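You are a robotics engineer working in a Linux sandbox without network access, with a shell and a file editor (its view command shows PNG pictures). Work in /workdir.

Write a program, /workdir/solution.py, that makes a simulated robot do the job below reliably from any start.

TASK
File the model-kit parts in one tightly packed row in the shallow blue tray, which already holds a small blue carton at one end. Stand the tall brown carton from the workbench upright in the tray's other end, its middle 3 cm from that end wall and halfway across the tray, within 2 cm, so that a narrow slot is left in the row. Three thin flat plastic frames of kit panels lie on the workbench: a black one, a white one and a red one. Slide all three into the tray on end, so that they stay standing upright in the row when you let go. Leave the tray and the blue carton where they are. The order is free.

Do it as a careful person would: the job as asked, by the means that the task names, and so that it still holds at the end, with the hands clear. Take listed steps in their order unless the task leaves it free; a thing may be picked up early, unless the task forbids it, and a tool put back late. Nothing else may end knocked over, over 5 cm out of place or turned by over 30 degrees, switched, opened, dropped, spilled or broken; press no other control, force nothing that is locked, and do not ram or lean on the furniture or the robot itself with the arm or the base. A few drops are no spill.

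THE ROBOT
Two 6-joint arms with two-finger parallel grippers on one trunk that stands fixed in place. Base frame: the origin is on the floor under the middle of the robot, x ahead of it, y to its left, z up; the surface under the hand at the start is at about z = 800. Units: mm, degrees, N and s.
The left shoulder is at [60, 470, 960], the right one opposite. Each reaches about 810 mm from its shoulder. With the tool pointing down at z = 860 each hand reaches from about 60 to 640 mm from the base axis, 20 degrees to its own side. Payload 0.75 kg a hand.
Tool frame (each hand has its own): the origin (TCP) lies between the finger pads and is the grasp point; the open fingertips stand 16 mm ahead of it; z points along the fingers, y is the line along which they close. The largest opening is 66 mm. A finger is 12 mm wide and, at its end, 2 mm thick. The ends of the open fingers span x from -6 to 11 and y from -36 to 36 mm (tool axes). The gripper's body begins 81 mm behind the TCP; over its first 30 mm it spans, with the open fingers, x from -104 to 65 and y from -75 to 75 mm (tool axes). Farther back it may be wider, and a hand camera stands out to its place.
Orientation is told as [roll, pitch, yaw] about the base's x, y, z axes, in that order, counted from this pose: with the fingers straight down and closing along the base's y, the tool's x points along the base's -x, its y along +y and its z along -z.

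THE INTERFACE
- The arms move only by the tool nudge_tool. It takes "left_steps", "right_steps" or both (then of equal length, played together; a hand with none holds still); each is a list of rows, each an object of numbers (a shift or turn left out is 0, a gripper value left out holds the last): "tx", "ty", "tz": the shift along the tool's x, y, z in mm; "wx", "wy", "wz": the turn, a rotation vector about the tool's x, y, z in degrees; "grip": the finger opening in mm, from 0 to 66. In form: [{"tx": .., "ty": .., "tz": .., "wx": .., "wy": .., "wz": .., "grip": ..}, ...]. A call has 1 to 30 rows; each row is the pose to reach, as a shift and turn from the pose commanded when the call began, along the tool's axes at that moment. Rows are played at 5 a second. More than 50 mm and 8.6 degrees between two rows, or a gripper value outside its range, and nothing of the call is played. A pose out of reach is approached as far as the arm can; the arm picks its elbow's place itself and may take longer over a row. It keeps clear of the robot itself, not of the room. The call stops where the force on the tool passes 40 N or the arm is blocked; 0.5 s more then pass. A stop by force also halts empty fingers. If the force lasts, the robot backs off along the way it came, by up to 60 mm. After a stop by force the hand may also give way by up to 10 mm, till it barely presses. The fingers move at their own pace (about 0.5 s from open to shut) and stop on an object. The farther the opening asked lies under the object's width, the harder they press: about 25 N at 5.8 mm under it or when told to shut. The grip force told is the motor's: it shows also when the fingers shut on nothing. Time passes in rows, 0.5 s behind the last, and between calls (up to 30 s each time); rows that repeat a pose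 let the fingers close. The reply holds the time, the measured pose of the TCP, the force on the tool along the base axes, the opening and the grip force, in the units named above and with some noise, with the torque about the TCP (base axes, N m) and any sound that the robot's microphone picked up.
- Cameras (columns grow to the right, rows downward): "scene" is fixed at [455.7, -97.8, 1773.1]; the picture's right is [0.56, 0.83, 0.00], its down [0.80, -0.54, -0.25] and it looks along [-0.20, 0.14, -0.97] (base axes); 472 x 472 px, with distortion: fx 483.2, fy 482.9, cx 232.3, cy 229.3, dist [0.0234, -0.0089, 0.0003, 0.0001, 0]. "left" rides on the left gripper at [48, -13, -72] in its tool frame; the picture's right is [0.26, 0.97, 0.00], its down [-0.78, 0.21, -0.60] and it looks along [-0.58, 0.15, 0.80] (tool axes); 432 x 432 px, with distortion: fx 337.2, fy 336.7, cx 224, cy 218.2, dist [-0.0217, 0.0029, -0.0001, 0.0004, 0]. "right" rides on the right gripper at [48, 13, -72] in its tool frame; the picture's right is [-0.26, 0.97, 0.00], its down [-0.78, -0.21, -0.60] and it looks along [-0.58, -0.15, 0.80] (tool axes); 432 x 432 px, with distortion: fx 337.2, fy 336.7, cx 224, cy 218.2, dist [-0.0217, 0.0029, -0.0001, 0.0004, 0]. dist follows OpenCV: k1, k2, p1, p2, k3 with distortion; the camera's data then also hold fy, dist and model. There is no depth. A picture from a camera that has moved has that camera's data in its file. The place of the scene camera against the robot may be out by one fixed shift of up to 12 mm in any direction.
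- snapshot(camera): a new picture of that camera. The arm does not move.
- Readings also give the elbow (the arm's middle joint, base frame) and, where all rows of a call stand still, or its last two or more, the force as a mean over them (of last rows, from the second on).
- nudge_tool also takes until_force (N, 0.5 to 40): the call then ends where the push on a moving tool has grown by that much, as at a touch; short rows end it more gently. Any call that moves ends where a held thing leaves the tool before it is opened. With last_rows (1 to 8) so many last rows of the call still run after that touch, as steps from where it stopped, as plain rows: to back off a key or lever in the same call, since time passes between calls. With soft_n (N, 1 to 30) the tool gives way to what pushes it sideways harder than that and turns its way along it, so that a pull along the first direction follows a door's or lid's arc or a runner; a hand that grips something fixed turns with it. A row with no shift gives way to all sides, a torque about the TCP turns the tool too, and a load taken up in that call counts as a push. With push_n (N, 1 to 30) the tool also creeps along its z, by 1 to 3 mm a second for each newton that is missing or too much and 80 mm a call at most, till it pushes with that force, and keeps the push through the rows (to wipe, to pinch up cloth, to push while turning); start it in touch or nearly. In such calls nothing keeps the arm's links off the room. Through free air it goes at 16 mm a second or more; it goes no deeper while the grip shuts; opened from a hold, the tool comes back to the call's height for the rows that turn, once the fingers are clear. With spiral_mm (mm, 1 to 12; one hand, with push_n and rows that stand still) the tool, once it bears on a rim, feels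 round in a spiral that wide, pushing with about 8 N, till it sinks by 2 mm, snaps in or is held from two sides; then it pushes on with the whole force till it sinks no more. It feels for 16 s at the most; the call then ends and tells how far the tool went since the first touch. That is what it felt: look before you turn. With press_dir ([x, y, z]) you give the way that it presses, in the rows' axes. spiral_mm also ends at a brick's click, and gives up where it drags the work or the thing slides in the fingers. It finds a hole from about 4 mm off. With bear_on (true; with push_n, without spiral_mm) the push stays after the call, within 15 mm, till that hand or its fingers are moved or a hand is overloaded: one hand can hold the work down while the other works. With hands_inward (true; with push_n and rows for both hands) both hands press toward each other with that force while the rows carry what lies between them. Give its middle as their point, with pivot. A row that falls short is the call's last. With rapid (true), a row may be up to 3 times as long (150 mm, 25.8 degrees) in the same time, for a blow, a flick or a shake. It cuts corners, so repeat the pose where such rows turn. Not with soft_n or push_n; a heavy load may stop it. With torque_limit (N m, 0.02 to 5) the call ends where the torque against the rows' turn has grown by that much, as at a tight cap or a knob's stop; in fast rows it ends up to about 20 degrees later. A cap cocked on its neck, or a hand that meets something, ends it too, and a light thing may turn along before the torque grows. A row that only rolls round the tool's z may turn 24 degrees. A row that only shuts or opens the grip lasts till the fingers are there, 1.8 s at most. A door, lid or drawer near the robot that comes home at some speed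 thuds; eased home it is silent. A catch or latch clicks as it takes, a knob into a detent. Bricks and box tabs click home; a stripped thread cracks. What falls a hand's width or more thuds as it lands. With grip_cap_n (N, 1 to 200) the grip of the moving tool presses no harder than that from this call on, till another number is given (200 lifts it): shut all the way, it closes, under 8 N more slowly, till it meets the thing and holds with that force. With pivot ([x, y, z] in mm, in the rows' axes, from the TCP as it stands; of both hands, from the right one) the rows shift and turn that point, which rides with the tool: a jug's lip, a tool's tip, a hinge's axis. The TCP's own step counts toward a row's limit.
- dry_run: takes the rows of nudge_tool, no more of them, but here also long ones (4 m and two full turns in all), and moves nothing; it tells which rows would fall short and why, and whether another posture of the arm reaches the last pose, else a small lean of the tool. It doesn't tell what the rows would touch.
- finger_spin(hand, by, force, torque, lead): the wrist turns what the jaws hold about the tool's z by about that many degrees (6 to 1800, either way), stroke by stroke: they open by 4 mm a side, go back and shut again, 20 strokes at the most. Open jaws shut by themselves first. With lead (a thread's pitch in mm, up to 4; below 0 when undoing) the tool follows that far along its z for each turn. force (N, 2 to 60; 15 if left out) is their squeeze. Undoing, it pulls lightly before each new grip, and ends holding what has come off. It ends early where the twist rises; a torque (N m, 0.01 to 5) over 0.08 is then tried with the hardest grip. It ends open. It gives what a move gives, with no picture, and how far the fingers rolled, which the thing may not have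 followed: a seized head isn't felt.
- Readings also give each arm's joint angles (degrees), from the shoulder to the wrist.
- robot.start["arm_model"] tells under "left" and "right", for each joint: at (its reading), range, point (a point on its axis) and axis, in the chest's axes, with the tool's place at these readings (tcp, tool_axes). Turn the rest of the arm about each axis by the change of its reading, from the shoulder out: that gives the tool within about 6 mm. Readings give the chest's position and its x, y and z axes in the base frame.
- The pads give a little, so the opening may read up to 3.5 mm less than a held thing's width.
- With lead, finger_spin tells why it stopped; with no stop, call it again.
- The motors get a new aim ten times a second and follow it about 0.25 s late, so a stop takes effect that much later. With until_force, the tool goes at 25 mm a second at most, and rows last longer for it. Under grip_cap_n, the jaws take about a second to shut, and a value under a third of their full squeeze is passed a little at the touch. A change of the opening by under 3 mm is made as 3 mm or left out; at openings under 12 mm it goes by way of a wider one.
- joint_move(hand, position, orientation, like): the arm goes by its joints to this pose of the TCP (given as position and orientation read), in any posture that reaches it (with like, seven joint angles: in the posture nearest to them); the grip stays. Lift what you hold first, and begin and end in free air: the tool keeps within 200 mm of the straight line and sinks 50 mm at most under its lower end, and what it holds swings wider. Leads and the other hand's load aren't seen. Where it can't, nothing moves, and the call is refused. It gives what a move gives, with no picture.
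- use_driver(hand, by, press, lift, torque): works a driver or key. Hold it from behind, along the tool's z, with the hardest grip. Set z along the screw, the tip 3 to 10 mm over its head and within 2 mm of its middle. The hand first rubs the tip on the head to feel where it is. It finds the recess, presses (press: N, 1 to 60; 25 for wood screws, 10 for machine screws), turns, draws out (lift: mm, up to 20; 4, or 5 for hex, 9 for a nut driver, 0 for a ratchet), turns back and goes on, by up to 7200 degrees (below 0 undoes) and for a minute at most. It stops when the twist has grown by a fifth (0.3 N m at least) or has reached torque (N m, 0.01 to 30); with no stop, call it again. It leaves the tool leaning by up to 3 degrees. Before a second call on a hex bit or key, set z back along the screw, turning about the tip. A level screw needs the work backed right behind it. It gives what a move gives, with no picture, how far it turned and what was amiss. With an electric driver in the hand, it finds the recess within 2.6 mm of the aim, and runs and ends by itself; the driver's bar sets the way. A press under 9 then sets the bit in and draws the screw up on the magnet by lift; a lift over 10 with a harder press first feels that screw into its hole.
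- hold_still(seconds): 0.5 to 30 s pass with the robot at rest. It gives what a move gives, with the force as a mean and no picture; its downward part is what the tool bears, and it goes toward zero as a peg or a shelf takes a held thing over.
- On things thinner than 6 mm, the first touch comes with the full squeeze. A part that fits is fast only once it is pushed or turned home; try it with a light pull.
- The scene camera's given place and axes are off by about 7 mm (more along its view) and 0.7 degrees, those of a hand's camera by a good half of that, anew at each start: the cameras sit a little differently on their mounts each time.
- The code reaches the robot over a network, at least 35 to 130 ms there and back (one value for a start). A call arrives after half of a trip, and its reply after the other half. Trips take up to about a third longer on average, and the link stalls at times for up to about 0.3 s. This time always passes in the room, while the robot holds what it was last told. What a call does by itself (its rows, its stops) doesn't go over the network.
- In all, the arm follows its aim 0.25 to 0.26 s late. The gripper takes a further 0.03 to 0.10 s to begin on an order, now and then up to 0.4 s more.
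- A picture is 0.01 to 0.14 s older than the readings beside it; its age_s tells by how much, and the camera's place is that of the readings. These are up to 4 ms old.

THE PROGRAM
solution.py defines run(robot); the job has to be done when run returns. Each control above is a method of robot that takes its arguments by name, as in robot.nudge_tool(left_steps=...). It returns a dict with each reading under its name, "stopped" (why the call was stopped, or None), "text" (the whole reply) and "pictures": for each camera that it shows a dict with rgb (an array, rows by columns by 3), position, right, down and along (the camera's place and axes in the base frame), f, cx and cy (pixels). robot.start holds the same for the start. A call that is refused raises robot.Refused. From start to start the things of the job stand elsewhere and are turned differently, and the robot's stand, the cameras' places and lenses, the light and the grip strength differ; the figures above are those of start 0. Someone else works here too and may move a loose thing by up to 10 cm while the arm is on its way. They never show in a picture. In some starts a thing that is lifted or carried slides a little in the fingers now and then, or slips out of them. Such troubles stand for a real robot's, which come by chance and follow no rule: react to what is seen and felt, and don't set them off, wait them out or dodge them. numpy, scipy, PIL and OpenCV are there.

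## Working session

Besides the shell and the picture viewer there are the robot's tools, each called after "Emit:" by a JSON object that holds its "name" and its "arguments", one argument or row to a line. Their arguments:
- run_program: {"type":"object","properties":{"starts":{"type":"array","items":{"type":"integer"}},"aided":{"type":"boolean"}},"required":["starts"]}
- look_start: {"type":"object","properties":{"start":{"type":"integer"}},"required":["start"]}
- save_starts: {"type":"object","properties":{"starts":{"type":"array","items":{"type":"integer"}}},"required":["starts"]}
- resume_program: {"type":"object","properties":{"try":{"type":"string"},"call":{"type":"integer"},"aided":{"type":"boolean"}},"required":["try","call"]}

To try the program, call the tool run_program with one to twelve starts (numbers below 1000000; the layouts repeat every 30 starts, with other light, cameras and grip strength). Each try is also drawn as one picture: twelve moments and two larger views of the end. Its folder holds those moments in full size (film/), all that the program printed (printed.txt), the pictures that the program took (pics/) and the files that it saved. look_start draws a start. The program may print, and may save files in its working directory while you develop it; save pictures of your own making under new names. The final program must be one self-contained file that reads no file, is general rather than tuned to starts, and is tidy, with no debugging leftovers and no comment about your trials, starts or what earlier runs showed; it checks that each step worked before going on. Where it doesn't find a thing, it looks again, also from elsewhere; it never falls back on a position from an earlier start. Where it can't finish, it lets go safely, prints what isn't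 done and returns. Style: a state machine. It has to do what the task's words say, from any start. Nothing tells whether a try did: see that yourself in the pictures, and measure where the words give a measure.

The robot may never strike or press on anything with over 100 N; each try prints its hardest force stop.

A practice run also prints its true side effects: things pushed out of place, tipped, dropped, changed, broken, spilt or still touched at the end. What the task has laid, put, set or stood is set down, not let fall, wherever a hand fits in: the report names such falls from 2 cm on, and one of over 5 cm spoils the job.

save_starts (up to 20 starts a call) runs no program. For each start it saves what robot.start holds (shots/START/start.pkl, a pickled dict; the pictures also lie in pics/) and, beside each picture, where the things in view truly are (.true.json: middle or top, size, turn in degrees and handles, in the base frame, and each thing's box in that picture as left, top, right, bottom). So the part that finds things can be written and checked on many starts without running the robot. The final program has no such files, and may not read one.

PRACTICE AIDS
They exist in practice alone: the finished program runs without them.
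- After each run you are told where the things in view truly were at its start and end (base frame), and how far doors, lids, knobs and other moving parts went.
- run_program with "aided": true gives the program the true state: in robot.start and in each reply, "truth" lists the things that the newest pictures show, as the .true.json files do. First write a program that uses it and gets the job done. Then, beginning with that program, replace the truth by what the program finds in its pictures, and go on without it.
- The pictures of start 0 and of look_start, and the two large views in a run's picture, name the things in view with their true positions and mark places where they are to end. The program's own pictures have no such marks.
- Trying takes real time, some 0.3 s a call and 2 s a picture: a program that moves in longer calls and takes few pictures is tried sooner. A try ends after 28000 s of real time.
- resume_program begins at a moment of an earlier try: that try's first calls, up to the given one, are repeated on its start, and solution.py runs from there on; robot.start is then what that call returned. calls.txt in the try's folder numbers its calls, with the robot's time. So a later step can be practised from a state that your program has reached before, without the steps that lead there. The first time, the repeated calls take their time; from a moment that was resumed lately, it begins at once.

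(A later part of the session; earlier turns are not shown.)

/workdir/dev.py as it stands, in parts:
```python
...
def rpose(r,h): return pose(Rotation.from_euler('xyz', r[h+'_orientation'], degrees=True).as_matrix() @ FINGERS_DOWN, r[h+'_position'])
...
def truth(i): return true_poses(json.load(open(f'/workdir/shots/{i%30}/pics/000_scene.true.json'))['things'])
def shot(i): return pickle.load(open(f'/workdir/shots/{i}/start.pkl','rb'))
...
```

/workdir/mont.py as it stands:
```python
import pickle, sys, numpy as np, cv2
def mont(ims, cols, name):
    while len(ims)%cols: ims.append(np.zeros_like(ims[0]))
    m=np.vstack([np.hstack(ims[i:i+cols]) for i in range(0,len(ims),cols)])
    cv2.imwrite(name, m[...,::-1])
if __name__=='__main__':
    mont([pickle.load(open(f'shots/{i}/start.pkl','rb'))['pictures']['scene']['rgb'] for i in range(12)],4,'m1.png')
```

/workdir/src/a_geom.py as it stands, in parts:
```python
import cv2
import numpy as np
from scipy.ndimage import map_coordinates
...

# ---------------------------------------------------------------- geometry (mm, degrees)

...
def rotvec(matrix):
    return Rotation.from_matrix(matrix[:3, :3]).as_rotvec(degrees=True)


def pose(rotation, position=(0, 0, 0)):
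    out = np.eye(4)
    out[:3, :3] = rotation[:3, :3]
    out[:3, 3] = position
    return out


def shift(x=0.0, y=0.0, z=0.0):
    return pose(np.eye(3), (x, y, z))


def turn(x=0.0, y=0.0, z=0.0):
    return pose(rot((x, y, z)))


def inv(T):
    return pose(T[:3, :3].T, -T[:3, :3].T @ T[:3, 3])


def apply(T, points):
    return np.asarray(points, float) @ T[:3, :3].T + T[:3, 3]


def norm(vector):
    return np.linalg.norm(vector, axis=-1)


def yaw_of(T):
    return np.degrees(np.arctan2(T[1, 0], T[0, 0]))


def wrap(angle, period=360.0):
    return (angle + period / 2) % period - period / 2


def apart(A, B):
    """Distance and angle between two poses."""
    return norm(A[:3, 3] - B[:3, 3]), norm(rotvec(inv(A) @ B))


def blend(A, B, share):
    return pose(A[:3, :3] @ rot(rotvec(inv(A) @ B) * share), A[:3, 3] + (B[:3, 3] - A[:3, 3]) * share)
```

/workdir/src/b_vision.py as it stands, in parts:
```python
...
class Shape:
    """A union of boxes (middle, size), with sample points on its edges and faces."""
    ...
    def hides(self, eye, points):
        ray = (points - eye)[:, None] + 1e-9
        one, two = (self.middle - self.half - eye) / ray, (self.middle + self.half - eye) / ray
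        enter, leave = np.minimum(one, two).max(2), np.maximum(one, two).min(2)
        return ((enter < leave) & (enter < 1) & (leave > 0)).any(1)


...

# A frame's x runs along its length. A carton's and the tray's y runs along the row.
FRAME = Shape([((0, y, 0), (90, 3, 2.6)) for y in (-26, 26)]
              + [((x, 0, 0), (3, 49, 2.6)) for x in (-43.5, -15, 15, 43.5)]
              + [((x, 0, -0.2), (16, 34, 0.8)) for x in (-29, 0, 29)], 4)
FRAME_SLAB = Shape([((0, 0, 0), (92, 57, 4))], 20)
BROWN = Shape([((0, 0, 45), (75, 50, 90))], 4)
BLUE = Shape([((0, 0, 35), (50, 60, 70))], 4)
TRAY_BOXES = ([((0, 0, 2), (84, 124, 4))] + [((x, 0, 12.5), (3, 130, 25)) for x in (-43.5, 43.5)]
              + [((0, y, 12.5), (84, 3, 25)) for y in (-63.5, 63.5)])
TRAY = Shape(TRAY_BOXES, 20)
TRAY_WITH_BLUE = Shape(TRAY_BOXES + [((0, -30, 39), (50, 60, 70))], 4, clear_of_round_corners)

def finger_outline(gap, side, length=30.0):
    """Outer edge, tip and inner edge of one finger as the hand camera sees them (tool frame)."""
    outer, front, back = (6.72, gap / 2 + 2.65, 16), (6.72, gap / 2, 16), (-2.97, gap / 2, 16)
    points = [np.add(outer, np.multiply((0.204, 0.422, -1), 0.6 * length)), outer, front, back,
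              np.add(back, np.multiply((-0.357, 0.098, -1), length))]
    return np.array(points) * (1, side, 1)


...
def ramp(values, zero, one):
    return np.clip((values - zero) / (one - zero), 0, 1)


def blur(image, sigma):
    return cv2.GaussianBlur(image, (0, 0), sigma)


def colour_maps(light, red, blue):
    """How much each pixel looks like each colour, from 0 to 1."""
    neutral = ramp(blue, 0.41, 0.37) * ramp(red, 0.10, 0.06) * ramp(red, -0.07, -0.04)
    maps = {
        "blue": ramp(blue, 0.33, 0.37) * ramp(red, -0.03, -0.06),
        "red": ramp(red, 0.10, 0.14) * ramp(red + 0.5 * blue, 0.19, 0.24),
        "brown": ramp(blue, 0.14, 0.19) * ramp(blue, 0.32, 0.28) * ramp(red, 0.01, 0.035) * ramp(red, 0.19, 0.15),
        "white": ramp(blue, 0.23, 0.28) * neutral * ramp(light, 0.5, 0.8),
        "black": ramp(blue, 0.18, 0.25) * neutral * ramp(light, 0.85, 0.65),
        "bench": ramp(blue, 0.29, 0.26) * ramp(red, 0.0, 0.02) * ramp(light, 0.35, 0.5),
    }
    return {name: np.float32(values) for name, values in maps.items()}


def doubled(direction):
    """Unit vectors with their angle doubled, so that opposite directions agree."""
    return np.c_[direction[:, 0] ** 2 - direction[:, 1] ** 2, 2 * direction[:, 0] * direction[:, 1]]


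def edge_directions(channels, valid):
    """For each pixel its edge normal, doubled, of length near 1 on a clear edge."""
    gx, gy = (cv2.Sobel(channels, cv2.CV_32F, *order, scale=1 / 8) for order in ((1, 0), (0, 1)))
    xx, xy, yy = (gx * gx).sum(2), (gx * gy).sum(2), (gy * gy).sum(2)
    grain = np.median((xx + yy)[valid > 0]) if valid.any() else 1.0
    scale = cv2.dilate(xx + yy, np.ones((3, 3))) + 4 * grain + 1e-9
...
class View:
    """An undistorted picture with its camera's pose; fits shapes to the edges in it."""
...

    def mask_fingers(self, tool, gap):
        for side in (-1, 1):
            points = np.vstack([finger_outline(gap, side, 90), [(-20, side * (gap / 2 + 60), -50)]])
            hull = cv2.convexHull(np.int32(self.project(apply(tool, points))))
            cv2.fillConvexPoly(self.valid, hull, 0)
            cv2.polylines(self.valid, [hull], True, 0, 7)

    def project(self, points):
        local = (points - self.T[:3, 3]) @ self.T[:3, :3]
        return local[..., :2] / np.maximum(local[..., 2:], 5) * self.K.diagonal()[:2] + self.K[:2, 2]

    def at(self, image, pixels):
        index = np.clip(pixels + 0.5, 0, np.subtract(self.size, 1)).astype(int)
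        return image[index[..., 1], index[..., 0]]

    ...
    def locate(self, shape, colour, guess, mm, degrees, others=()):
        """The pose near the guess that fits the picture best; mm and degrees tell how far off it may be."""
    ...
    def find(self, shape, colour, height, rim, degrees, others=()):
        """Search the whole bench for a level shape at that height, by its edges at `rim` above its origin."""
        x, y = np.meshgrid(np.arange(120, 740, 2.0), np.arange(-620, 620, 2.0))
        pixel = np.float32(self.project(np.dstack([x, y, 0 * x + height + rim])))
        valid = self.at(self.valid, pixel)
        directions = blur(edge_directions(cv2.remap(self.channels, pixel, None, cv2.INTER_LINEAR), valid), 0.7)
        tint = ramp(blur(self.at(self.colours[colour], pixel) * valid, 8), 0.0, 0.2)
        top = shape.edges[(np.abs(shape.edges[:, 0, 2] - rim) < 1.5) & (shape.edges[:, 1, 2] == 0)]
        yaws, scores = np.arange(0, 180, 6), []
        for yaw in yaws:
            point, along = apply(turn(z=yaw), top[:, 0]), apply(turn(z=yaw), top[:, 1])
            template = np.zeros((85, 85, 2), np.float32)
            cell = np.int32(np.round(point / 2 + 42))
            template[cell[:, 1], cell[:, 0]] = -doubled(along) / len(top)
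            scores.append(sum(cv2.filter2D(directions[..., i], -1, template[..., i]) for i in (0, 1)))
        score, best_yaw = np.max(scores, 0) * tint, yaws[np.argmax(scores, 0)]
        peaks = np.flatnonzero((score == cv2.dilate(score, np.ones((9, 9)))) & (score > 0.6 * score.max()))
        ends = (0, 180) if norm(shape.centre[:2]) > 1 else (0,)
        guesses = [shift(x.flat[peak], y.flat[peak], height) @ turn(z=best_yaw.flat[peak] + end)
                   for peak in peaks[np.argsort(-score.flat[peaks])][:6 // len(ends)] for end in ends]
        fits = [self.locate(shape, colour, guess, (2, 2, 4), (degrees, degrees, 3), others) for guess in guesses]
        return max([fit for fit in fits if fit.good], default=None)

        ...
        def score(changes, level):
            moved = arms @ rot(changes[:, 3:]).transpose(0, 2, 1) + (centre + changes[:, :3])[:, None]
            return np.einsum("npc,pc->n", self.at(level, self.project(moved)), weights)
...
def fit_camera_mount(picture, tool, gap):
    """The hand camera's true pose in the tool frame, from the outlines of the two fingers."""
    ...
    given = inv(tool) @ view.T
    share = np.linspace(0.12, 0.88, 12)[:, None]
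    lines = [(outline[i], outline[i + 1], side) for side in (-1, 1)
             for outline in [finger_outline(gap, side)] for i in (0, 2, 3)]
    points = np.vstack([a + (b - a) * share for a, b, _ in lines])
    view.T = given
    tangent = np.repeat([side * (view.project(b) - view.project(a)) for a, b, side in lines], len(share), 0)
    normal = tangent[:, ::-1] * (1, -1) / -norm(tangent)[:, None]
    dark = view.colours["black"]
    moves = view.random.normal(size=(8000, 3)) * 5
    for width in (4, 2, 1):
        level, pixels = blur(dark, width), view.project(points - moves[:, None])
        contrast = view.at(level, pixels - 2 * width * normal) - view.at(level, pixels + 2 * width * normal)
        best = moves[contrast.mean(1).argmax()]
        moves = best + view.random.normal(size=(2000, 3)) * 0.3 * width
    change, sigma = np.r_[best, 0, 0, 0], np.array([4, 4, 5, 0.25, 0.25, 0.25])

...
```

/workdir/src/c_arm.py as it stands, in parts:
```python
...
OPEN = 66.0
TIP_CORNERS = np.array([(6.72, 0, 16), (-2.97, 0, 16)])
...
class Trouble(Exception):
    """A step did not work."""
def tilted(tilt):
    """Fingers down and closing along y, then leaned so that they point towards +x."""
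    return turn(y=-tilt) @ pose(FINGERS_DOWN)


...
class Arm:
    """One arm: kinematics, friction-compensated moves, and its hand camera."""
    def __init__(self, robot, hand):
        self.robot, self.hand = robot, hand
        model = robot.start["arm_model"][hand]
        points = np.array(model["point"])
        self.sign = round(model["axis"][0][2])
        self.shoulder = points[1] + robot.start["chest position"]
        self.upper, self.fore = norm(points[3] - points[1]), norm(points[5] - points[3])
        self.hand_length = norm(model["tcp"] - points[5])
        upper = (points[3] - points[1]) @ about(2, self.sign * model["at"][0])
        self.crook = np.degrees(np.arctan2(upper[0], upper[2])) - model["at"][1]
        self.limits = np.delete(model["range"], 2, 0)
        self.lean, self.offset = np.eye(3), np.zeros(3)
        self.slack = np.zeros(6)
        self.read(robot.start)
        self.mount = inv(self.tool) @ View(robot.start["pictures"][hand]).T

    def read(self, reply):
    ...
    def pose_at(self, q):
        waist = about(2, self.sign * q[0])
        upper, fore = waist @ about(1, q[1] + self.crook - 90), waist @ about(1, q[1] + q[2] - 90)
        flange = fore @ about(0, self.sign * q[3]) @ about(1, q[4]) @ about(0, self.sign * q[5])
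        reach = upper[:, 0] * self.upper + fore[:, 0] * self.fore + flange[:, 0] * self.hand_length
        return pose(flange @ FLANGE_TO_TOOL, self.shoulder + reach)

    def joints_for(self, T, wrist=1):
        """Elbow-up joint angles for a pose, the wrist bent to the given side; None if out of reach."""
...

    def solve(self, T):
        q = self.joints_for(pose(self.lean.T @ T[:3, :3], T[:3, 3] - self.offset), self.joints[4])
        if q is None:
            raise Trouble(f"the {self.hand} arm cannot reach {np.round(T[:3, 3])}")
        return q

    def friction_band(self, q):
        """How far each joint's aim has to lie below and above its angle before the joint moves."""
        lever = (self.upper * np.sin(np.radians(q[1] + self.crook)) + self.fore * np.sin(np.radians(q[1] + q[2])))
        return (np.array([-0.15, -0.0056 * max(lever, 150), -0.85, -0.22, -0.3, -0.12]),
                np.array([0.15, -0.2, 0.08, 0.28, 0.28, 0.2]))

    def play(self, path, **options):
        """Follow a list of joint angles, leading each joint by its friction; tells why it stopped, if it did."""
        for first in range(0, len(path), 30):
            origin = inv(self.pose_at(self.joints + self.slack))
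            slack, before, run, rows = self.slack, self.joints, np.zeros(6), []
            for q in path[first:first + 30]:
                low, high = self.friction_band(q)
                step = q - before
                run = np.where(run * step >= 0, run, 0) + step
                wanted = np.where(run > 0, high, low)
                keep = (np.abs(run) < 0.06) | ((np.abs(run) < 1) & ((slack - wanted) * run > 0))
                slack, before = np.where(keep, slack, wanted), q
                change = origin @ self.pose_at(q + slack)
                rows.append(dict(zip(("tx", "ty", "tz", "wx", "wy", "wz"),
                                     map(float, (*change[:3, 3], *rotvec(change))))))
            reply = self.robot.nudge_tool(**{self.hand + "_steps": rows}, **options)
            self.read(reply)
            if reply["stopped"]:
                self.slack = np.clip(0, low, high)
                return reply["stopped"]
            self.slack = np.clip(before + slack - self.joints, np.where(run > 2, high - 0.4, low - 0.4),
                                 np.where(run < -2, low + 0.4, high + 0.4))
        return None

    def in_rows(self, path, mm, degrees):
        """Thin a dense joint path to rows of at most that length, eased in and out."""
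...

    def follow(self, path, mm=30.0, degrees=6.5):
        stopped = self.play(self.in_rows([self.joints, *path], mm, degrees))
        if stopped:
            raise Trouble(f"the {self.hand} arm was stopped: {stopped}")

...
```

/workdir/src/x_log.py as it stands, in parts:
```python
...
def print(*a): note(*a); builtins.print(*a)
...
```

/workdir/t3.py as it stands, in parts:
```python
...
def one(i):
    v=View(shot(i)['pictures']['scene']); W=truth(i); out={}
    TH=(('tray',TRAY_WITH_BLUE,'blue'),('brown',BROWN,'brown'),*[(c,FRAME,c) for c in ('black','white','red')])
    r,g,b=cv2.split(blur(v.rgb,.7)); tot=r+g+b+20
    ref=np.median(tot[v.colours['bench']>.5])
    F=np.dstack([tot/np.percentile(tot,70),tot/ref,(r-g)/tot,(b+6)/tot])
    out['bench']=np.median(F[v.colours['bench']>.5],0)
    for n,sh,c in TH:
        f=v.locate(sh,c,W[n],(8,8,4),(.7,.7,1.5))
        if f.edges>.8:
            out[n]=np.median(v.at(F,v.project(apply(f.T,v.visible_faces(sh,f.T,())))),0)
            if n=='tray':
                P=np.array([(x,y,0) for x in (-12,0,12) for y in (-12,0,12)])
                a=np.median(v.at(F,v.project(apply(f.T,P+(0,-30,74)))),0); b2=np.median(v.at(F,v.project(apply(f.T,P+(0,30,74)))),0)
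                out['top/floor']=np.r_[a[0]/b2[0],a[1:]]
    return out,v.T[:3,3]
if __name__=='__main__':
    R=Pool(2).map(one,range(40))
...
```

View /workdir/m1.png

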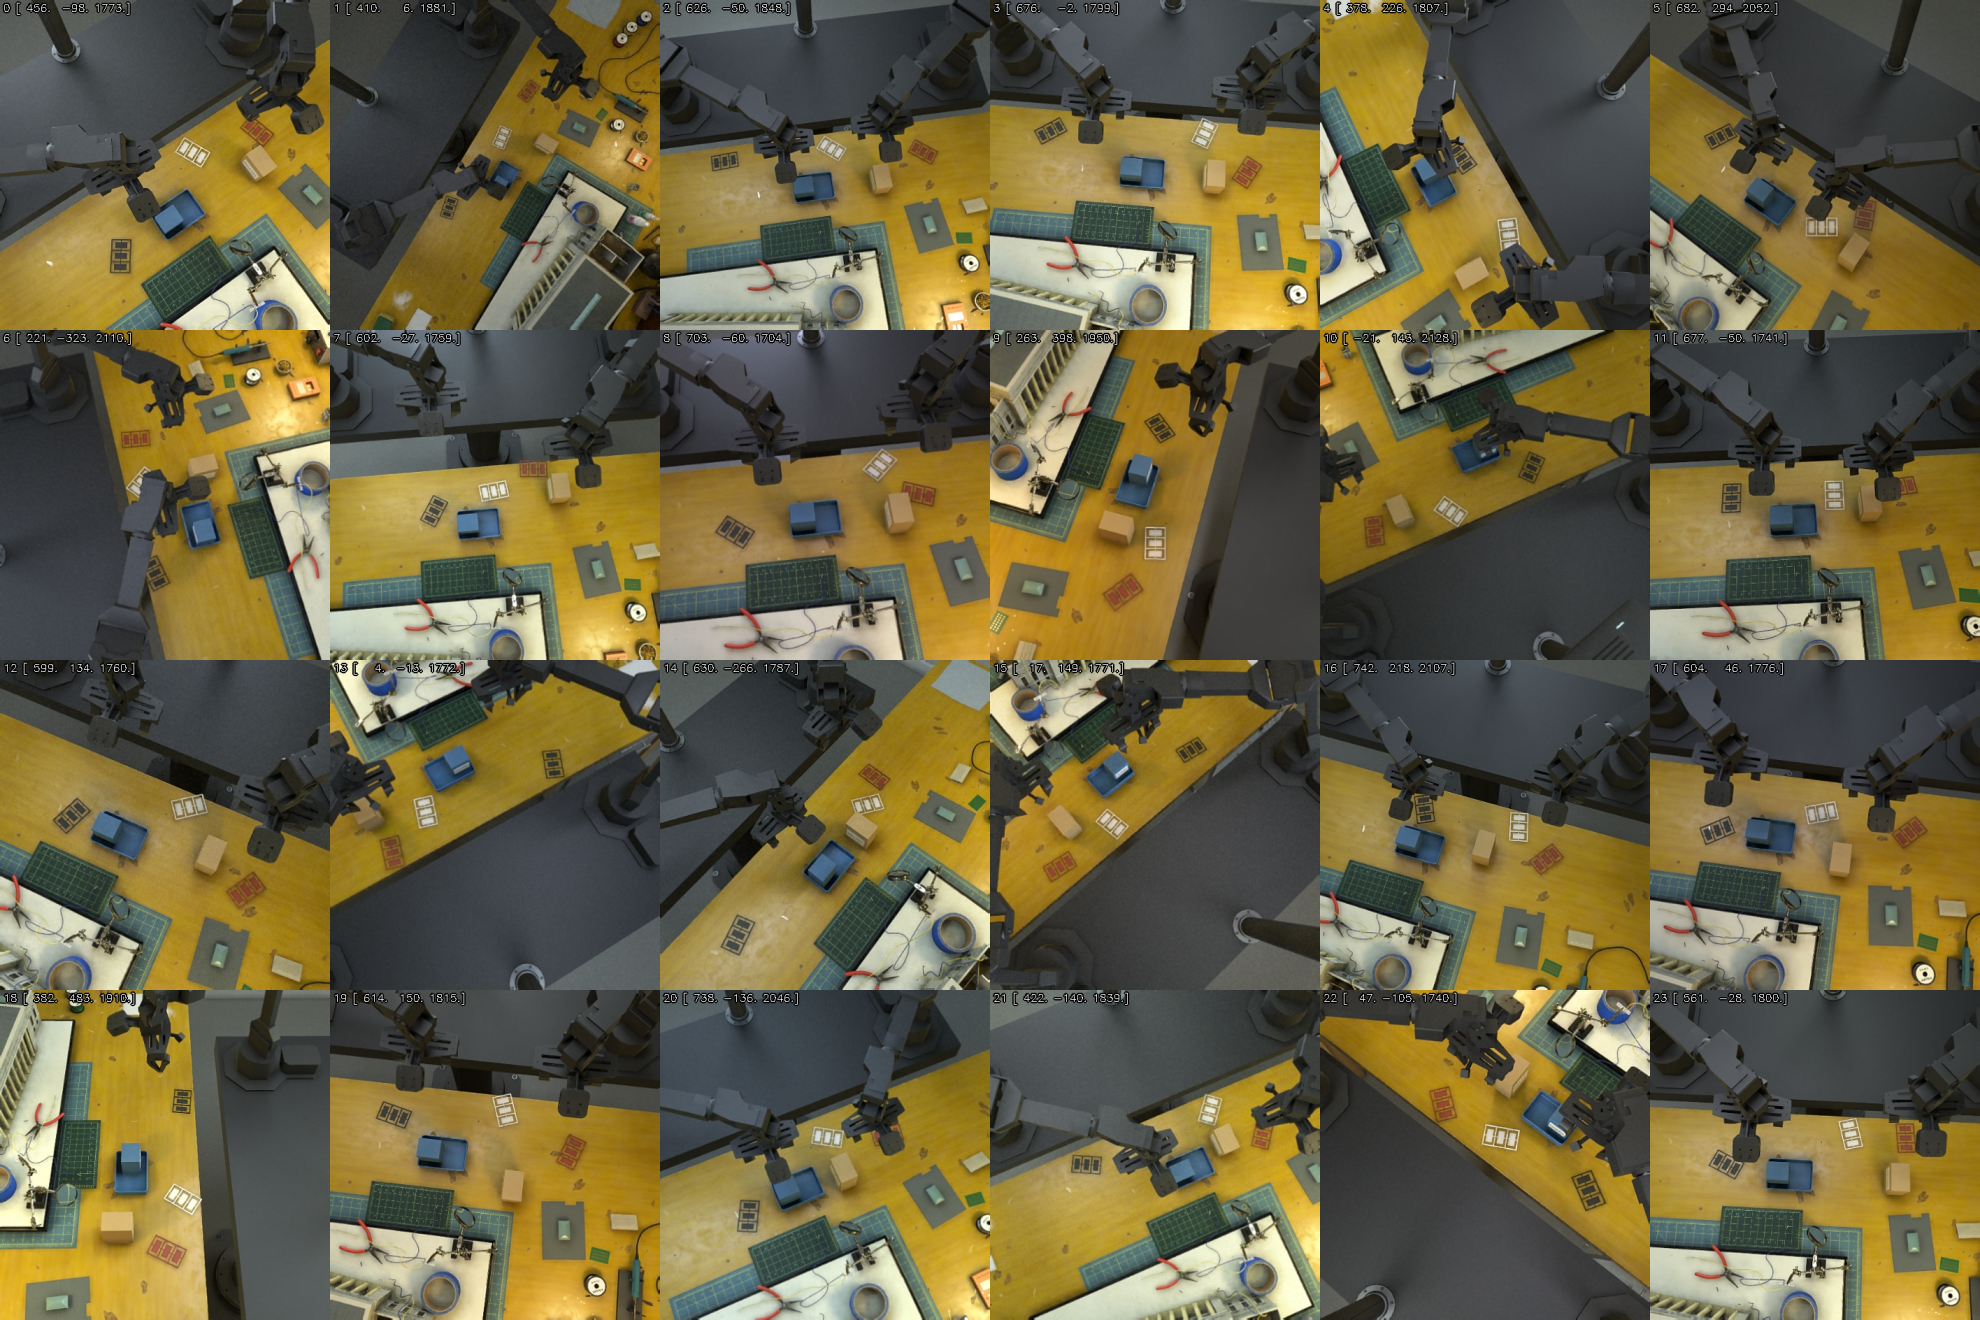

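```bash
cd /workdir && python3 - <<'E'
s=open('src/b_vision.py').read()
a=s.index('def colour_maps'); b=s.index('def doubled')
s=s[:a]+'''def colour_maps(light, red, blue):
    """How much each pixel looks like each colour, from 0 to 1; thin things are judged against the wood near them."""
    wood = np.float32(ramp(blue, 0.27, 0.23) * ramp(red, 0.02, 0.04) * ramp(light, 0.35, 0.6))
    wood_light, wood_red, wood_blue = (
        (blur(values * wood, 25) + 0.02 * np.average(values, weights=wood + 1e-6)) / (blur(wood, 25) + 0.02)
        for values in (light, red, blue))
    brighter, redder, bluer = light / wood_light, red - wood_red, blue - wood_blue
    neutral = ramp(blue, 0.41, 0.37) * ramp(red, 0.10, 0.06) * ramp(red, -0.07, -0.04)
    grey = ramp(blue, 0.18, 0.25) * neutral * ramp(light, 0.85, 0.65)
    maps = {
        "wood": wood,
        "grey": grey,
        "blue": ramp(blue, 0.33, 0.37) * ramp(red, -0.03, -0.06),
        "brown": ramp(blue, 0.14, 0.19) * ramp(blue, 0.32, 0.28) * ramp(red, 0.01, 0.035) * ramp(red, 0.19, 0.15),
        "white": ramp(blue, 0.22, 0.27) * neutral * ramp(brighter, 0.8, 1.1),
        "black": np.maximum(grey, ramp(brighter, 0.95, 0.85) * ramp(bluer, 0.0, 0.03)
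                            * ramp(redder, 0.02, 0.0) * ramp(red, -0.02, 0.0)),
        "red": np.maximum(ramp(red, 0.10, 0.14) * ramp(red + 0.5 * blue, 0.19, 0.24),
                          ramp(redder, 0.015, 0.04) * ramp(bluer, -0.04, -0.02)),
    }
    return {name: np.float32(values) for name, values in maps.items()}


'''+s[b:]
s=s.replace('dark = view.colours["black"]','dark = view.colours["grey"]')
a=s.index('    def mask_fingers'); b=s.index('    def project')
s=s[:a]+'''    def ignore(self, points, border=1):
        hull = cv2.convexHull(np.int32(self.project(points)))
        cv2.fillConvexPoly(self.valid, hull, 0)
        cv2.polylines(self.valid, [hull], True, 0, border)

    def mask_fingers(self, tool, gap):
        for side in (-1, 1):
            self.ignore(apply(tool, [*finger_outline(gap, side, 90), (-20, side * (gap / 2 + 60), -50)]), 7)

'''+s[b:]
s=s.replace('''        ends = (0, 180) if norm(shape.centre[:2]) > 1 else (0,)
        guesses = [shift(x.flat[peak], y.flat[peak], height) @ turn(z=best_yaw.flat[peak] + end)
                   for peak in peaks[np.argsort(-score.flat[peaks])][:6 // len(ends)] for end in ends]
''','''        guesses = [shift(x.flat[peak], y.flat[peak], height) @ turn(z=best_yaw.flat[peak])
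                   for peak in peaks[np.argsort(-score.flat[peaks])][:4]]
''')
s=s.replace("(score > 0.6 * score.max())","(score > 0.7 * score.max())")
open('src/b_vision.py','w').write(s)
E
cat > t_find.py <<'E'
from dev import *
from multiprocessing import Pool
cv2.setNumThreads(1)
def one(i):
    v=View(shot(i)['pictures']['scene']); W=truth(i); o=f'{i}';  bad=False; S=[]
    TH=(*[(c,FRAME,c,801.3,1,180) for c in ('white','red','black')],('tray',TRAY_WITH_BLUE,'blue',800,25,360),('brown',BROWN,'brown',800,90,180))
    ref={n:v.locate(sh,c,W[n],(8,8,4),(.7,.7,1.5)) for n,sh,c,z,rim,per in TH}
    t=time.time()
    for n,sh,c,z,rim,per in TH:
        f=v.find(sh,c,z,rim,.7); r=ref[n]
        if f is None:
            S.append((n,False,0,0))
            o+=f' | {n} none (ref {r.edges:.2f} {r.colour:.2f})'; bad=True
            continue
        if n=='tray':
            P=[(x,y-30,74) for x in (-12,0,12) for y in (-15,0,15)]
            T=max((f.T,f.T@turn(z=180)),key=lambda T:v.at(v.channels[...,0]*v.colours['blue'],v.project(apply(T,P))).mean())
            f=v.locate(sh,c,T,2,.7)
        v.ignore(apply(f.T,sh.edges[:,0]))
        d=f.T[:2,3]-r.T[:2,3]; dy=wrap(yaw_of(f.T)-yaw_of(W[n]),per)
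        ok=norm(d)<5 and abs(dy)<4; S.append((n,ok,f.edges,f.colour))
        if not ok: bad=True; o+=f' | {n} {d} {dy:.0f} {f.edges:.2f} {f.colour:.2f} (ref {r.edges:.2f} {r.colour:.2f})'
    return bad,o+' %.1fs'%(time.time()-t),S
if __name__=='__main__':
    R=Pool(2).map(one,range(40))
    for b,o,S in R:
        if b: print(o)
    for k in range(5): print(R[0][2][k][0],sum(r[2][k][1] for r in R),[np.round(100*np.percentile([r[2][k][j] for r in R if r[2][k][1]],[0,10,50])) for j in (2,3)])
E
time OMP_NUM_THREADS=1 python3 t_find.py
```

```text
1 | tray [0.  0.5] 180 0.70 0.57 (ref 0.61 0.59) 4.6s
4 | red none (ref 0.36 0.02) 6.4s
10 | tray [0.4 0.6] 179 0.64 0.66 (ref 0.64 0.64) 4.0s
11 | red [-3.8 29.4] 0 0.56 0.44 (ref 0.55 0.43) | brown none (ref 0.64 0.61) 6.0s
13 | brown none (ref 0.61 0.91) 4.9s
20 | red none (ref 0.41 0.25) 5.7s
22 | tray [7.9 0.1] -179 0.80 0.65 (ref 0.75 0.60) 4.9s
24 | tray [-0.6 -0.1] 180 0.66 0.69 (ref 0.62 0.62) 4.4s
33 | red none (ref 0.46 0.31) 5.3s
36 | tray [ 173.7 -316.4] 1 0.75 0.53 (ref 0.66 0.57) 4.4s
38 | tray [ 173.3 -266.2] 179 0.73 0.36 (ref 0.48 0.21) 4.9s
white 40 [array([60., 91., 99.]), array([46., 78., 95.])]
red 36 [array([77., 90., 97.]), array([50., 69., 90.])]
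black 40 [array([88., 93., 99.]), array([48., 59., 80.])]
tray 34 [array([56., 62., 79.]), array([66., 72., 83.])]
brown 38 [array([60., 66., 88.]), array([46., 72., 90.])]
real	2m29.291s
user	4m51.058s
sys	0m2.604s
```

```bash
cd /workdir && python3 - <<'E'
s=open('src/c_arm.py').read()
s=s.replace('''        self.lean, self.offset = np.eye(3), np.zeros(3)
        self.slack = np.zeros(6)
        self.read(robot.start)
        self.mount = inv(self.tool) @ View(robot.start["pictures"][hand]).T
''','''        self.rest = np.array([self.sign * np.sign(self.shoulder[1]) * 20, -18, 100, 0, 90, 0])
        self.lean, self.offset = np.eye(3), np.zeros(3)
        self.slack = np.zeros(6)
        self.read(robot.start)
        self.mount, self.mount_quality = fit_camera_mount(robot.start["pictures"][hand], self.reading, self.gap)
''')
s=s.replace('''    def solve(self, T):
        q = self.joints_for(pose(self.lean.T @ T[:3, :3], T[:3, 3] - self.offset), self.joints[4])
        if q is None:
            raise Trouble(f"the {self.hand} arm cannot reach {np.round(T[:3, 3])}")
        return q
''','''    def solve(self, T):
        q = self.joints_for(pose(self.lean.T @ T[:3, :3], T[:3, 3] - self.offset))
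        if q is None:
            raise Trouble(f"the {self.hand} arm cannot reach {np.round(T[:3, 3])}")
        return q

    def ease(self, T):
        """How easily the arm takes a pose: 0 is only just, 1 is with room to spare."""
        q = self.joints_for(T)
        if q is None:
            return -1.0
        spare = (self.upper + self.fore) * (1 - np.cos(np.radians(q[2] - self.crook) / 2))
        return min(1.0, (spare - 15) / 30, (64 - q[1]) / 8, (150 - q[2]) / 10, (150 - abs(q[3])) / 20,
                   (q[4] - 14) / 15, (118 - q[4]) / 8, (160 - abs(q[5])) / 15)
''')
a=s.index('    def play('); b=s.index('        for first in range')
s=s[:a]+'''    def play(self, path):
        """Follow a list of joint angles, leading each joint by its friction."""
'''+s[b:]
s=s.replace('''rows}, **options)
            self.read(reply)
            if reply["stopped"]:
                self.slack = np.clip(0, low, high)
                return reply["stopped"]
''','''rows})
            self.read(reply)
            if reply["stopped"] or "out of reach" in reply["text"]:
                self.slack = np.clip(0, low, high)
                raise Trouble(f"the {self.hand} arm stopped short: {reply['stopped'] or 'out of reach'}")
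''').replace('''high + 0.4))
        return None
''','''high + 0.4))
''')
a=s.index('    def follow(')
s=s[:a]+'''    def follow(self, path, mm=30.0, degrees=6.0):
        self.play(self.in_rows([self.joints, *path], mm, degrees))

    def line(self, T, mm=8.0):
        """Move the tool straight to a pose."""
        path = [self.solve(blend(self.tool, T, share)) for share in np.linspace(0, 1, 21)[1:]]
        if np.abs(np.diff([self.joints, *path], axis=0)).max() > 60:
            raise Trouble(f"the {self.hand} wrist would flip over")
        self.follow(path, mm)

    def settle(self, T, part=np.eye(4), within=(0.8, 0.8, 2.0)):
        """Bring a part that rides on the tool to a pose, and trim until the reading agrees along that pose's axes."""
        for _ in range(4):
            self.line(T @ inv(part))
            miss = inv(T) @ self.tool @ part
            if np.all(np.abs(miss[:3, 3]) < within) and norm(rotvec(miss)) < 0.7:
                break

    def touch_down(self, most):
        """Lower the tool in short steps until it gets no farther."""
        start, stalls = self.tool, 0
        while stalls < 2:
            sunk = start[2, 3] - self.tool[2, 3]
            if sunk > most:
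                raise Trouble(f"the {self.hand} hand felt nothing under it")
            self.line(shift(z=-sunk - 3.5) @ start, 3)
            stalls = stalls + 1 if start[2, 3] - self.tool[2, 3] < sunk + 1.0 else 0

    def grip(self, opening, newtons=200):
        rows = [{"grip": float(opening)}] * 2
        self.read(self.robot.nudge_tool(**{self.hand + "_steps": rows}, grip_cap_n=newtons))

    def look(self):
        self.read(self.robot.hold_still(seconds=0.5))
        picture = self.robot.snapshot(camera=self.hand)["pictures"][self.hand]
        if self.mount_quality < 0.9 and self.gap > OPEN - 1:
            mount, quality = fit_camera_mount(picture, self.reading, self.gap)
            if quality > self.mount_quality:
                self.mount, self.mount_quality = mount, quality
        view = View(picture, self.tool @ self.mount)
        view.mask_fingers(self.tool, self.gap)
        return view


'''
open('src/c_arm.py','w').write(s)
s=open('src/b_vision.py').read()
a=s.index('TRAY_BOXES ='); b=s.index('def finger_outline')
s=s[:a]+'''TRAY = Shape([((0, 0, 2), (84, 124, 4)), ((0, -30, 39), (50, 60, 70))]
             + [((x, 0, 12.5), (3, 130, 25)) for x in (-43.5, 43.5)]
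             + [((0, y, 12.5), (84, 3, 25)) for y in (-63.5, 63.5)], 4, clear_of_round_corners)


'''+s[b:]
s=s.replace('BLUE = Shape([((0, 0, 35), (50, 60, 70))], 4)\n','')
s=s.replace("# A frame's x runs along its length. A carton's and the tray's y runs along the row.","# A frame's x runs along its length. The brown carton's y runs along the row, and so does the tray's,\n# away from the blue carton, which is part of the tray's shape.")
open('src/b_vision.py','w').write(s)
E
sed -i 's/TRAY_WITH_BLUE/TRAY/g' t_find.py t3.py; sed -i '/^BOTH=/d' show.py
cat > src/d_plan.py <<'E'
# ---------------------------------------------------------------- planning

BENCH = 800.0
FRAMES = ("white", "red", "black")
THICKNESS = 2.6
SHAPES = {"tray": TRAY, "brown": BROWN, **dict.fromkeys(FRAMES, FRAME)}
SOLIDS = {**SHAPES, **dict.fromkeys(FRAMES, FRAME_SLAB)}
BENCH_TOP = Shape([((400, 0, BENCH - 50), (2000, 2000, 100))], 1000)
ROBOT_STAND = Shape([((0, 0, 805), (370, 1300, 100))], 1000)
TOOLS_BEHIND_TRAY = Shape([((330, 85, 70), (400, 110, 140)), ((400, 0, 70), (400, 2000, 140))], 1000)
CARTON_PLACE = shift(0, 37, 4)
FOOT = shift(45) @ pose(np.array([[0.0, 0, -1], [1, 0, 0], [0, -1, 0]]))


def gripper_points():
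    """Points on the open gripper and its cameras (tool frame)."""
    body = Shape([((0, 0, -115), (80, 150, 70)), ((-76, 0, -115), (72, 46, 70)),
                  ((52, 0, -81), (33, 60, 38)), ((0, 0, -195), (80, 80, 90))], 14)
    fingers = [(x, side * y, 16 - back) for back in (0, 2, 5, *range(10, 98, 7)) for side in (-1, 1)
               for x in np.linspace(-3 - 0.357 * back, 6.7 + 0.204 * back, 2 + back // 35)
               for y in (OPEN / 2, min(OPEN / 2 + 2.65 + 0.422 * back + 7 * (back > 42), 75))]
    return np.vstack([fingers, body.edges[:, 0], body.faces[:, 0]])


GRIPPER = gripper_points()


def pinch(tilt, x, z):
    """The tool in a thing's frame, with the fingertips at x and their lowest corner at z."""
    corners = apply(tilted(tilt), TIP_CORNERS)
    return shift(x - corners[:, 0].mean(), 0, z - corners[:, 2].min()) @ tilted(tilt)


def lying(x, y, yaw):
    return shift(x, y, BENCH + THICKNESS / 2) @ turn(z=yaw)


def both_ways(T):
    return T, T @ turn(z=180)


def solids(where, but=None):
    return [(SOLIDS[name], T) for name, T in where.items() if name != but]


def obstacles(where, but=None):
    behind = [(TOOLS_BEHIND_TRAY, shift(*where["tray"][:3, 3]))] if "tray" in where else []
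    return solids(where, but) + behind + [(ROBOT_STAND, np.eye(4))]


def clearance(points, bodies):
    return min(shape.distance(apply(inv(T), points)).min() for shape, T in bodies)


def rating(arm, tool, bodies, roomy=14.0):
    """From 0 for a pose that is only just reachable and free to 1 for one with room to spare."""
    ease = arm.ease(tool)
    return ease if ease <= 0 else min(ease, (clearance(apply(tool, GRIPPER), bodies) - 1) / roomy)


@dataclass
class Step:
    """One pick and place. `grasp` is the tool in the thing's frame, `then` the state that delivers the thing."""
    rating: float
    name: str
    arm: Arm
    source: np.ndarray
    grasp: np.ndarray
    then: State
    target: np.ndarray = None


def best(steps):
    return max((step for step in steps if step and step.rating > 0), key=lambda step: step.rating, default=None)


def carton_steps(arm, where):
    bodies = obstacles(where, "brown")
    for tilt, source, target in product(range(10, 75, 5), both_ways(where["brown"]),
                                        both_ways(where["tray"] @ CARTON_PLACE)):
        grasp = pinch(tilt, 4, 73)
        worst = min(rating(arm, source @ grasp, bodies), arm.ease(target @ grasp))
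        yield Step(worst * (1 - abs(tilt - 25) / 200), "brown", arm, source, grasp, State.STAND_CARTON, target)


def filing_steps(arm, where, name):
    """Slanted grasps near one end, from which the frame can be hung upright."""
    bodies = obstacles(where, name)
    for tilt, source in product((35, 30, 25, 20), both_ways(where[name])):
        grasp = pinch(tilt, -34, -THICKNESS / 2)
        yield Step(rating(arm, source @ grasp, bodies) * (1 - abs(tilt - 29) / 40),
                   name, arm, source, grasp, State.FILE_FRAME)


def lifting_steps(arms, where, name):
    """Any grasps that lift a frame flat."""
    bodies = obstacles(where, name)
    for arm, tilt, x, source in product(arms, (-30, -15, 0, 15, 30), (-30, -10, 10), both_ways(where[name])):
        grasp = pinch(tilt, x, -THICKNESS / 2)
        yield Step(rating(arm, source @ grasp, bodies) * (1 - abs(tilt) / 200 - abs(x + 10) / 200),
                   name, arm, source, grasp, State.LAY_DOWN)


def relay_step(arms, filer, where, name, is_bare):
    """Move a frame to a bare spot from which the filing hand can take it."""
    tray = where["tray"]
    now, later = obstacles(where, name), obstacles({**where, "brown": tray @ CARTON_PLACE}, name)
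    lifts = sorted(lifting_steps(arms, where, name), key=lambda step: -step.rating)[:16]
    spots = [lying(tray[0, 3] + x, tray[1, 3] + y, yaw)
             for x, y, yaw in product(range(-150, 40, 15), range(-260, 261, 20), range(-105, 106, 15))]
    retake, chosen = pinch(30, -34, -THICKNESS / 2), None

    def nearness(spot):
        return 1 - apart(spot, where[name])[0] / 1200
    for spot in sorted(spots, key=nearness, reverse=True):
        needed = chosen.rating / nearness(spot) + 0.01 if chosen else 0
        outline = apply(spot, FRAME_SLAB.edges[:, 0])
        if min(lifts[0].rating, filer.ease(spot @ retake)) <= needed or not is_bare(outline):
            continue
        worth = min((clearance(outline, now) - 12) / 16, 2 * rating(filer, spot @ retake, later, 24) - 1)
        for lift in lifts:
            if min(worth, lift.rating) > needed:
                worst = min(worth, lift.rating, rating(lift.arm, spot @ lift.grasp, now, 24))
                chosen = best([chosen, replace(lift, rating=worst * nearness(spot), target=spot)])
                needed = max(needed, worst)
    return chosen


def viewpoint(step, where):
    """A tool pose, turned much like the grasp, from which the hand camera sees the whole thing."""
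    shape, bodies = SOLIDS[step.name], obstacles(where)
    points, options = apply(step.source, shape.edges[:, 0]), []
    for lean, distance in product(range(-40, 41, 10), (180, 210)):
        attitude = pose(step.source @ step.grasp @ turn(y=lean))
        sight = apply(attitude @ step.arm.mount, (0, -0.2 * distance, distance))
        tool = pose(attitude, apply(step.source, shape.centre) - sight)
        camera = tool @ step.arm.mount
        hidden = np.any([other.hides(apply(inv(T), camera[:3, 3]), apply(inv(T), points))
                         for other, T in solids(where, step.name)], 0).mean()
        options.append((rating(step.arm, tool, bodies, 45) - hidden - 0.5 * abs(camera[2, 2] + 0.75), tool))
    return max(options, key=lambda option: option[0])[1]


def route(arm, goal, bodies, points, margin=22.0):
    """The most direct joint path to the goal that keeps the points riding on the tool clear of the bodies."""
    def room(q):
        T = arm.pose_at(q)
        return clearance(apply(pose(arm.lean @ T[:3, :3], T[:3, 3] + arm.offset), points), bodies)
    share = np.linspace(0, 1, 31)
    direct = arm.joints + np.outer(share, goal - arm.joints)
    swing = 0.4 * np.abs(goal - arm.joints).max()
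    needed = np.minimum(margin, np.minimum(room(arm.joints) + swing * share, room(goal) + swing * (1 - share)) - 1.5)
    bows = sorted(product((0, -6, 6, -14, 14), (0, -3, -6, -10, -16, -25), (0, -8, 8, -18, 18)), key=norm)
    for bow in bows:
        path = direct + np.outer(np.sin(np.pi * share), (*bow, 0, 0, 0))
        if (np.all((path > arm.limits[:, 0]) & (path < arm.limits[:, 1]))
                and all(room(q) >= least for q, least in zip(path, needed))):
            return path[1:]
    raise Trouble(f"the {arm.hand} arm has no free way")


E
python3 - <<'E'
s=open('/workdir/src/a_geom.py').read()
s=s.replace('import cv2\n','from dataclasses import dataclass, replace\nfrom enum import Enum\nfrom itertools import product\n\nimport cv2\n',1)
s=s.replace('''# ---------------------------------------------------------------- geometry''','''State = Enum("State", "SURVEY INSPECT SEARCH PLAN GRASP LAY_DOWN STAND_CARTON FILE_FRAME RECOVER FINISH")

# ---------------------------------------------------------------- geometry''',1)
open('/workdir/src/a_geom.py','w').write(s)
E
cat > t_plan.py <<'E'
from dev import *
import dev
from multiprocessing import Pool
class Rb: pass
dev.fit_camera_mount=lambda p,t,g:(inv(t)@View(p).T,1)
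def one(i):
    r=Rb(); r.start=shot(i); L,R=Arm(r,'left'),Arm(r,'right'); W=truth(i); W.pop('blue'); o=f'{i}:'; t=time.time()
    if W['tray'][1,1]<0: W['tray']=W['tray']@turn(z=180)
    for n in FRAMES: W[n][2,3]=801.3
    tx=W['tray'][0,3]; bare=lambda P:(P[:,0].min()>tx-190) and P[:,0].max()<tx+90
    later={**W,'brown':W['tray']@CARTON_PLACE}
    def tl(s): return '%.0f'%np.degrees(np.arcsin(s.grasp[0,2]))
    def rel(s): return f' RELAY {s.name[0]} {s.arm.hand[0]} {s.rating:.2f} t{tl(s)} ->{(s.target[:2,3]-W["tray"][:2,3]).round()} {yaw_of(s.target):.0f};'
    for n in FRAMES:
        b=best([*lifting_steps((L,R),later,n),*filing_steps(R,later,n)])
        if not b or b.rating<.5:
            s=relay_step((L,R),R,W,n,bare); o+=f' [pre {n} {b and round(b.rating,2)}]'
            if s and (not b or s.rating>b.rating): o+=rel(s); W[n]=later[n]=s.target
    s=best(carton_steps(L,W)); o+=f' brown {s.rating:.2f} t{tl(s)};' if s else ' NO BROWN'
    W=later; todo=list(FRAMES)
    for k in range(8):
        if not todo: break
        s=best(x for n in todo for x in filing_steps(R,W,n))
        if not s or s.rating<.4: s=best([s]+[relay_step((L,R),R,W,n,bare) for n in todo])
        if not s: o+=' STUCK '+str(todo); break
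        if s.then==State.FILE_FRAME: o+=f' {s.name[0]} {s.rating:.2f} t{tl(s)};'; todo.remove(s.name); W.pop(s.name)
        else: o+=rel(s); W[s.name]=s.target
    return o+' %.0fs'%(time.time()-t)
if __name__=='__main__':
    for o in Pool(2).map(one,range(30)): print(o)
E
time OMP_NUM_THREADS=1 python3 t_plan.py
```

```text
0: brown 1.00 t25; b 0.97 t30; RELAY w l 0.49 t-30 ->[-120. -160.] 90; w 0.85 t35; RELAY r l 0.38 t-30 ->[-120. -160.] 90; r 0.85 t35; 8s
1: brown 1.00 t25; b 0.97 t30; RELAY w l 0.99 t0 ->[-105.  140.] 45; w 0.97 t30; RELAY r l 0.83 t0 ->[-135.  180.] 75; r 0.97 t30; 3s
2: brown 1.00 t25; RELAY w l 0.89 t0 ->[-45. 180.] 30; w 0.97 t30; RELAY r l 0.84 t0 ->[-60. 200.] 45; r 0.97 t30; RELAY b r 0.69 t0 ->[-120. -260.] 105; b 0.92 t30; 6s
3: brown 1.00 t25; b 0.93 t30; RELAY w l 0.93 t0 ->[-60. 200.] 45; w 0.97 t30; RELAY r l 0.90 t0 ->[-45. 200.] 45; r 0.97 t30; 5s
4: [pre black 0.38] RELAY b r 0.45 t15 ->[-135.  -40.] 105; brown 1.00 t25; b 0.97 t30; RELAY w l 0.38 t-30 ->[-120. -140.] 90; w 0.77 t35; RELAY r l 0.37 t-30 ->[-120. -160.] 90; r 0.85 t35; 11s
5: brown 1.00 t25; b 0.65 t20; RELAY w l 0.91 t15 ->[-45. 180.] 30; w 0.97 t30; RELAY r l 0.93 t0 ->[-60. 200.] 45; r 0.97 t30; 5s
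6: [pre black None] brown 1.00 t25; RELAY w l 0.93 t0 ->[-60. 200.] 45; w 0.97 t30; RELAY r l 0.89 t0 ->[-60. 200.] 45; r 0.97 t30; STUCK ['black'] 8s
7: brown 0.86 t50; r 0.97 t30; b 0.97 t30; RELAY w l 0.84 t30 ->[-120.   60.] -15; w 0.97 t30; 1s
8: brown 1.00 t25; b 0.48 t20; RELAY w l 0.52 t-15 ->[-45. 160.] 15; w 0.85 t35; RELAY r l 0.93 t0 ->[-45. 200.] 45; r 0.97 t30; 7s
9: brown 0.58 t65; b 0.97 t30; RELAY w l 0.92 t15 ->[-90. 140.] 0; w 0.97 t30; RELAY r l 0.96 t0 ->[-90. 260.] 60; r 0.97 t30; 4s
10: brown 1.00 t25; b 0.97 t30; RELAY w l 0.92 t0 ->[-60. 200.] 45; w 0.97 t30; RELAY r l 0.85 t0 ->[-60. 200.] 45; r 0.97 t30; 5s
11: brown 0.84 t55; w 0.72 t20; RELAY b r 0.99 t0 ->[ -90. -180.] 105; b 0.97 t30; RELAY r l 0.95 t0 ->[-90. 260.] 75; r 0.97 t30; 3s
12: brown 0.93 t40; b 0.90 t25; RELAY w l 0.98 t0 ->[-135.  160.] 75; w 0.97 t30; RELAY r l 0.86 t0 ->[-75. 200.] 60; r 0.97 t30; 4s
13: brown 0.85 t55; w 0.48 t20; RELAY r l 0.97 t0 ->[-105.  260.] 90; r 0.97 t30; RELAY b r 0.90 t-15 ->[-105. -260.] 105; b 0.97 t30; 3s
14: brown 1.00 t25; b 0.97 t30; RELAY w l 0.92 t0 ->[-105.  160.] 60; w 0.97 t30; RELAY r l 0.87 t0 ->[-135.  180.] 75; r 0.97 t30; 2s
15: brown 1.00 t25; b 0.58 t20; RELAY w r 0.32 t-15 ->[-120.  -60.] 105; w 0.97 t30; RELAY r l 0.26 t0 ->[-75. 180.] 60; r 0.87 t30; 9s
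16: brown 0.93 t40; b 0.86 t25; RELAY w l 0.96 t0 ->[-135.  220.] 75; w 0.97 t30; RELAY r l 0.87 t0 ->[-120.  220.] 60; r 0.97 t30; 3s
17: brown 0.85 t55; b 0.97 t30; RELAY r l 0.89 t0 ->[-60. 260.] 60; r 0.97 t30; RELAY w l 0.88 t15 ->[-45. 160.] 0; w 0.97 t30; 3s
18: brown 0.57 t65; b 0.62 t20; RELAY r l 1.00 t0 ->[-90. 220.] 30; r 0.97 t30; RELAY w r 0.95 t0 ->[-150.   20.] 105; w 0.97 t30; 3s
19: brown 1.00 t25; b 0.74 t20; RELAY w l 1.00 t0 ->[-150.  160.] 90; w 0.97 t30; RELAY r l 0.84 t0 ->[-135.  180.] 75; r 0.97 t30; 3s
20: brown 1.00 t25; b 0.97 t30; RELAY w l 0.93 t0 ->[-45. 180.] 30; w 0.97 t30; RELAY r l 0.91 t0 ->[-45. 200.] 45; r 0.97 t30; 5s
21: brown 1.00 t25; RELAY b r 0.89 t-15 ->[-105. -260.] 105; b 0.97 t30; RELAY r l 0.35 t-30 ->[-120. -140.] 90; r 0.77 t35; RELAY w l 0.27 t0 ->[-75. 180.] 60; w 0.87 t30; 15s
22: brown 1.00 t25; RELAY b r 1.00 t0 ->[ -90. -180.] 90; b 0.97 t30; RELAY w l 0.87 t0 ->[-45. 180.] 30; w 0.97 t30; RELAY r l 0.86 t-15 ->[-105.  220.] 90; r 0.97 t30; 7s
23: brown 0.85 t55; b 0.84 t30; RELAY w l 0.93 t0 ->[-60. 200.] 45; w 0.97 t30; RELAY r l 0.93 t0 ->[-105.  260.] 90; r 0.97 t30; 3s
24: [pre white 0.22] brown 1.00 t25; b 0.42 t20; RELAY r l 0.35 t-30 ->[-120. -140.] 90; r 0.77 t35; RELAY w l 0.21 t30 ->[-60. 120.] 30; w 0.97 t30; 6s
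25: brown 1.00 t25; b 0.97 t30; RELAY w l 0.42 t-30 ->[-120. -160.] 90; w 0.85 t35; RELAY r l 0.34 t-30 ->[-120. -140.] 90; r 0.77 t35; 9s
26: brown 1.00 t25; RELAY b r 0.97 t0 ->[-120. -240.] 105; b 0.97 t30; RELAY w l 0.95 t0 ->[-60. 200.] 45; w 0.97 t30; RELAY r l 0.90 t0 ->[-60. 200.] 45; r 0.97 t30; 7s
27: brown 1.00 t25; b 0.97 t30; RELAY w l 0.94 t0 ->[-135.  180.] 75; w 0.97 t30; RELAY r l 0.85 t0 ->[-135.  180.] 75; r 0.97 t30; 2s
28: brown 1.00 t25; RELAY b r 0.97 t0 ->[-105. -260.] 105; b 0.97 t30; RELAY w l 0.93 t0 ->[-60. 200.] 45; w 0.97 t30; RELAY r l 0.76 t-15 ->[-105.  220.] 90; r 0.97 t30; 6s
29: brown 1.00 t25; RELAY w l 0.91 t0 ->[-60. 200.] 45; w 0.97 t30; RELAY r l 0.87 t0 ->[-60. 200.] 45; r 0.97 t30; RELAY b r 0.85 t0 ->[-120.  -80.] 105; b 0.97 t30; 6s
real	1m26.460s
user	2m42.031s
sys	0m0.455s
```

```bash
cd /workdir && cat > t4.py <<'E'
from dev import *
rows=[];crops=[]
for i in range(30):
    s=shot(i); v=View(s['pictures']['scene']); W=truth(i)
    d=[]
    for c in ('black','white'):
        f=v.locate(FRAME,c,W[c],(8,8,.1),(.7,.7,1.5))
        if f.edges>.8: d.append(f.T[:3,3]-W[c][:3,3])
    v.T=shift(*-np.mean(d,0))@v.T
    x,y=np.meshgrid(np.arange(120,320,.25),np.arange(-250,250,5.))
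    p=v.at(v.rgb,v.project(np.dstack([x,y,0*x+833])))
    r=np.repeat(np.median(p,0)[None],18,0); r=np.uint8(np.clip(r*2.2,0,255)).copy()
    for xx in range(140,320,20): r[:4,int((xx-120)*4)]=(255,0,0)
    cv2.putText(r,f'{i} cam {v.T[0,3]:.0f},{v.T[2,3]:.0f} tx {W["tray"][0,3]:.0f}',(580,13),0,.4,(0,0,255),1)
    rows.append(((v.T[0,3]-180)/(v.T[2,3]-833),r))
    if i in (2,3,8,9,13,15,18,22):
        for h in ('right',):
            T=rpose(s,h); P=v.project(apply(T,GRIPPER)); c=P.mean(0); sc=2.6
            M=np.array([[sc,0,200-sc*c[0]],[0,sc,200-sc*c[1]]]); im=np.uint8(np.clip(cv2.warpAffine(v.rgb,M,(400,400),flags=cv2.INTER_CUBIC)*1.7,0,255))
            for q in P: cv2.circle(im,tuple(np.int32(q*sc+M[:,2])),0,(0,255,0),-1)
            crops.append(im)
A=np.vstack([r for _,r in sorted(rows,key=lambda r:r[0])])
B=np.vstack([np.hstack(crops[:4]),np.hstack(crops[4:])])
A=np.hstack([A,np.zeros((len(A),800,3),np.uint8)])
cv2.imwrite('m1.png',np.vstack([A,B])[...,::-1])
E
OMP_NUM_THREADS=1 python3 t4.py
```

```text
(no output)
```

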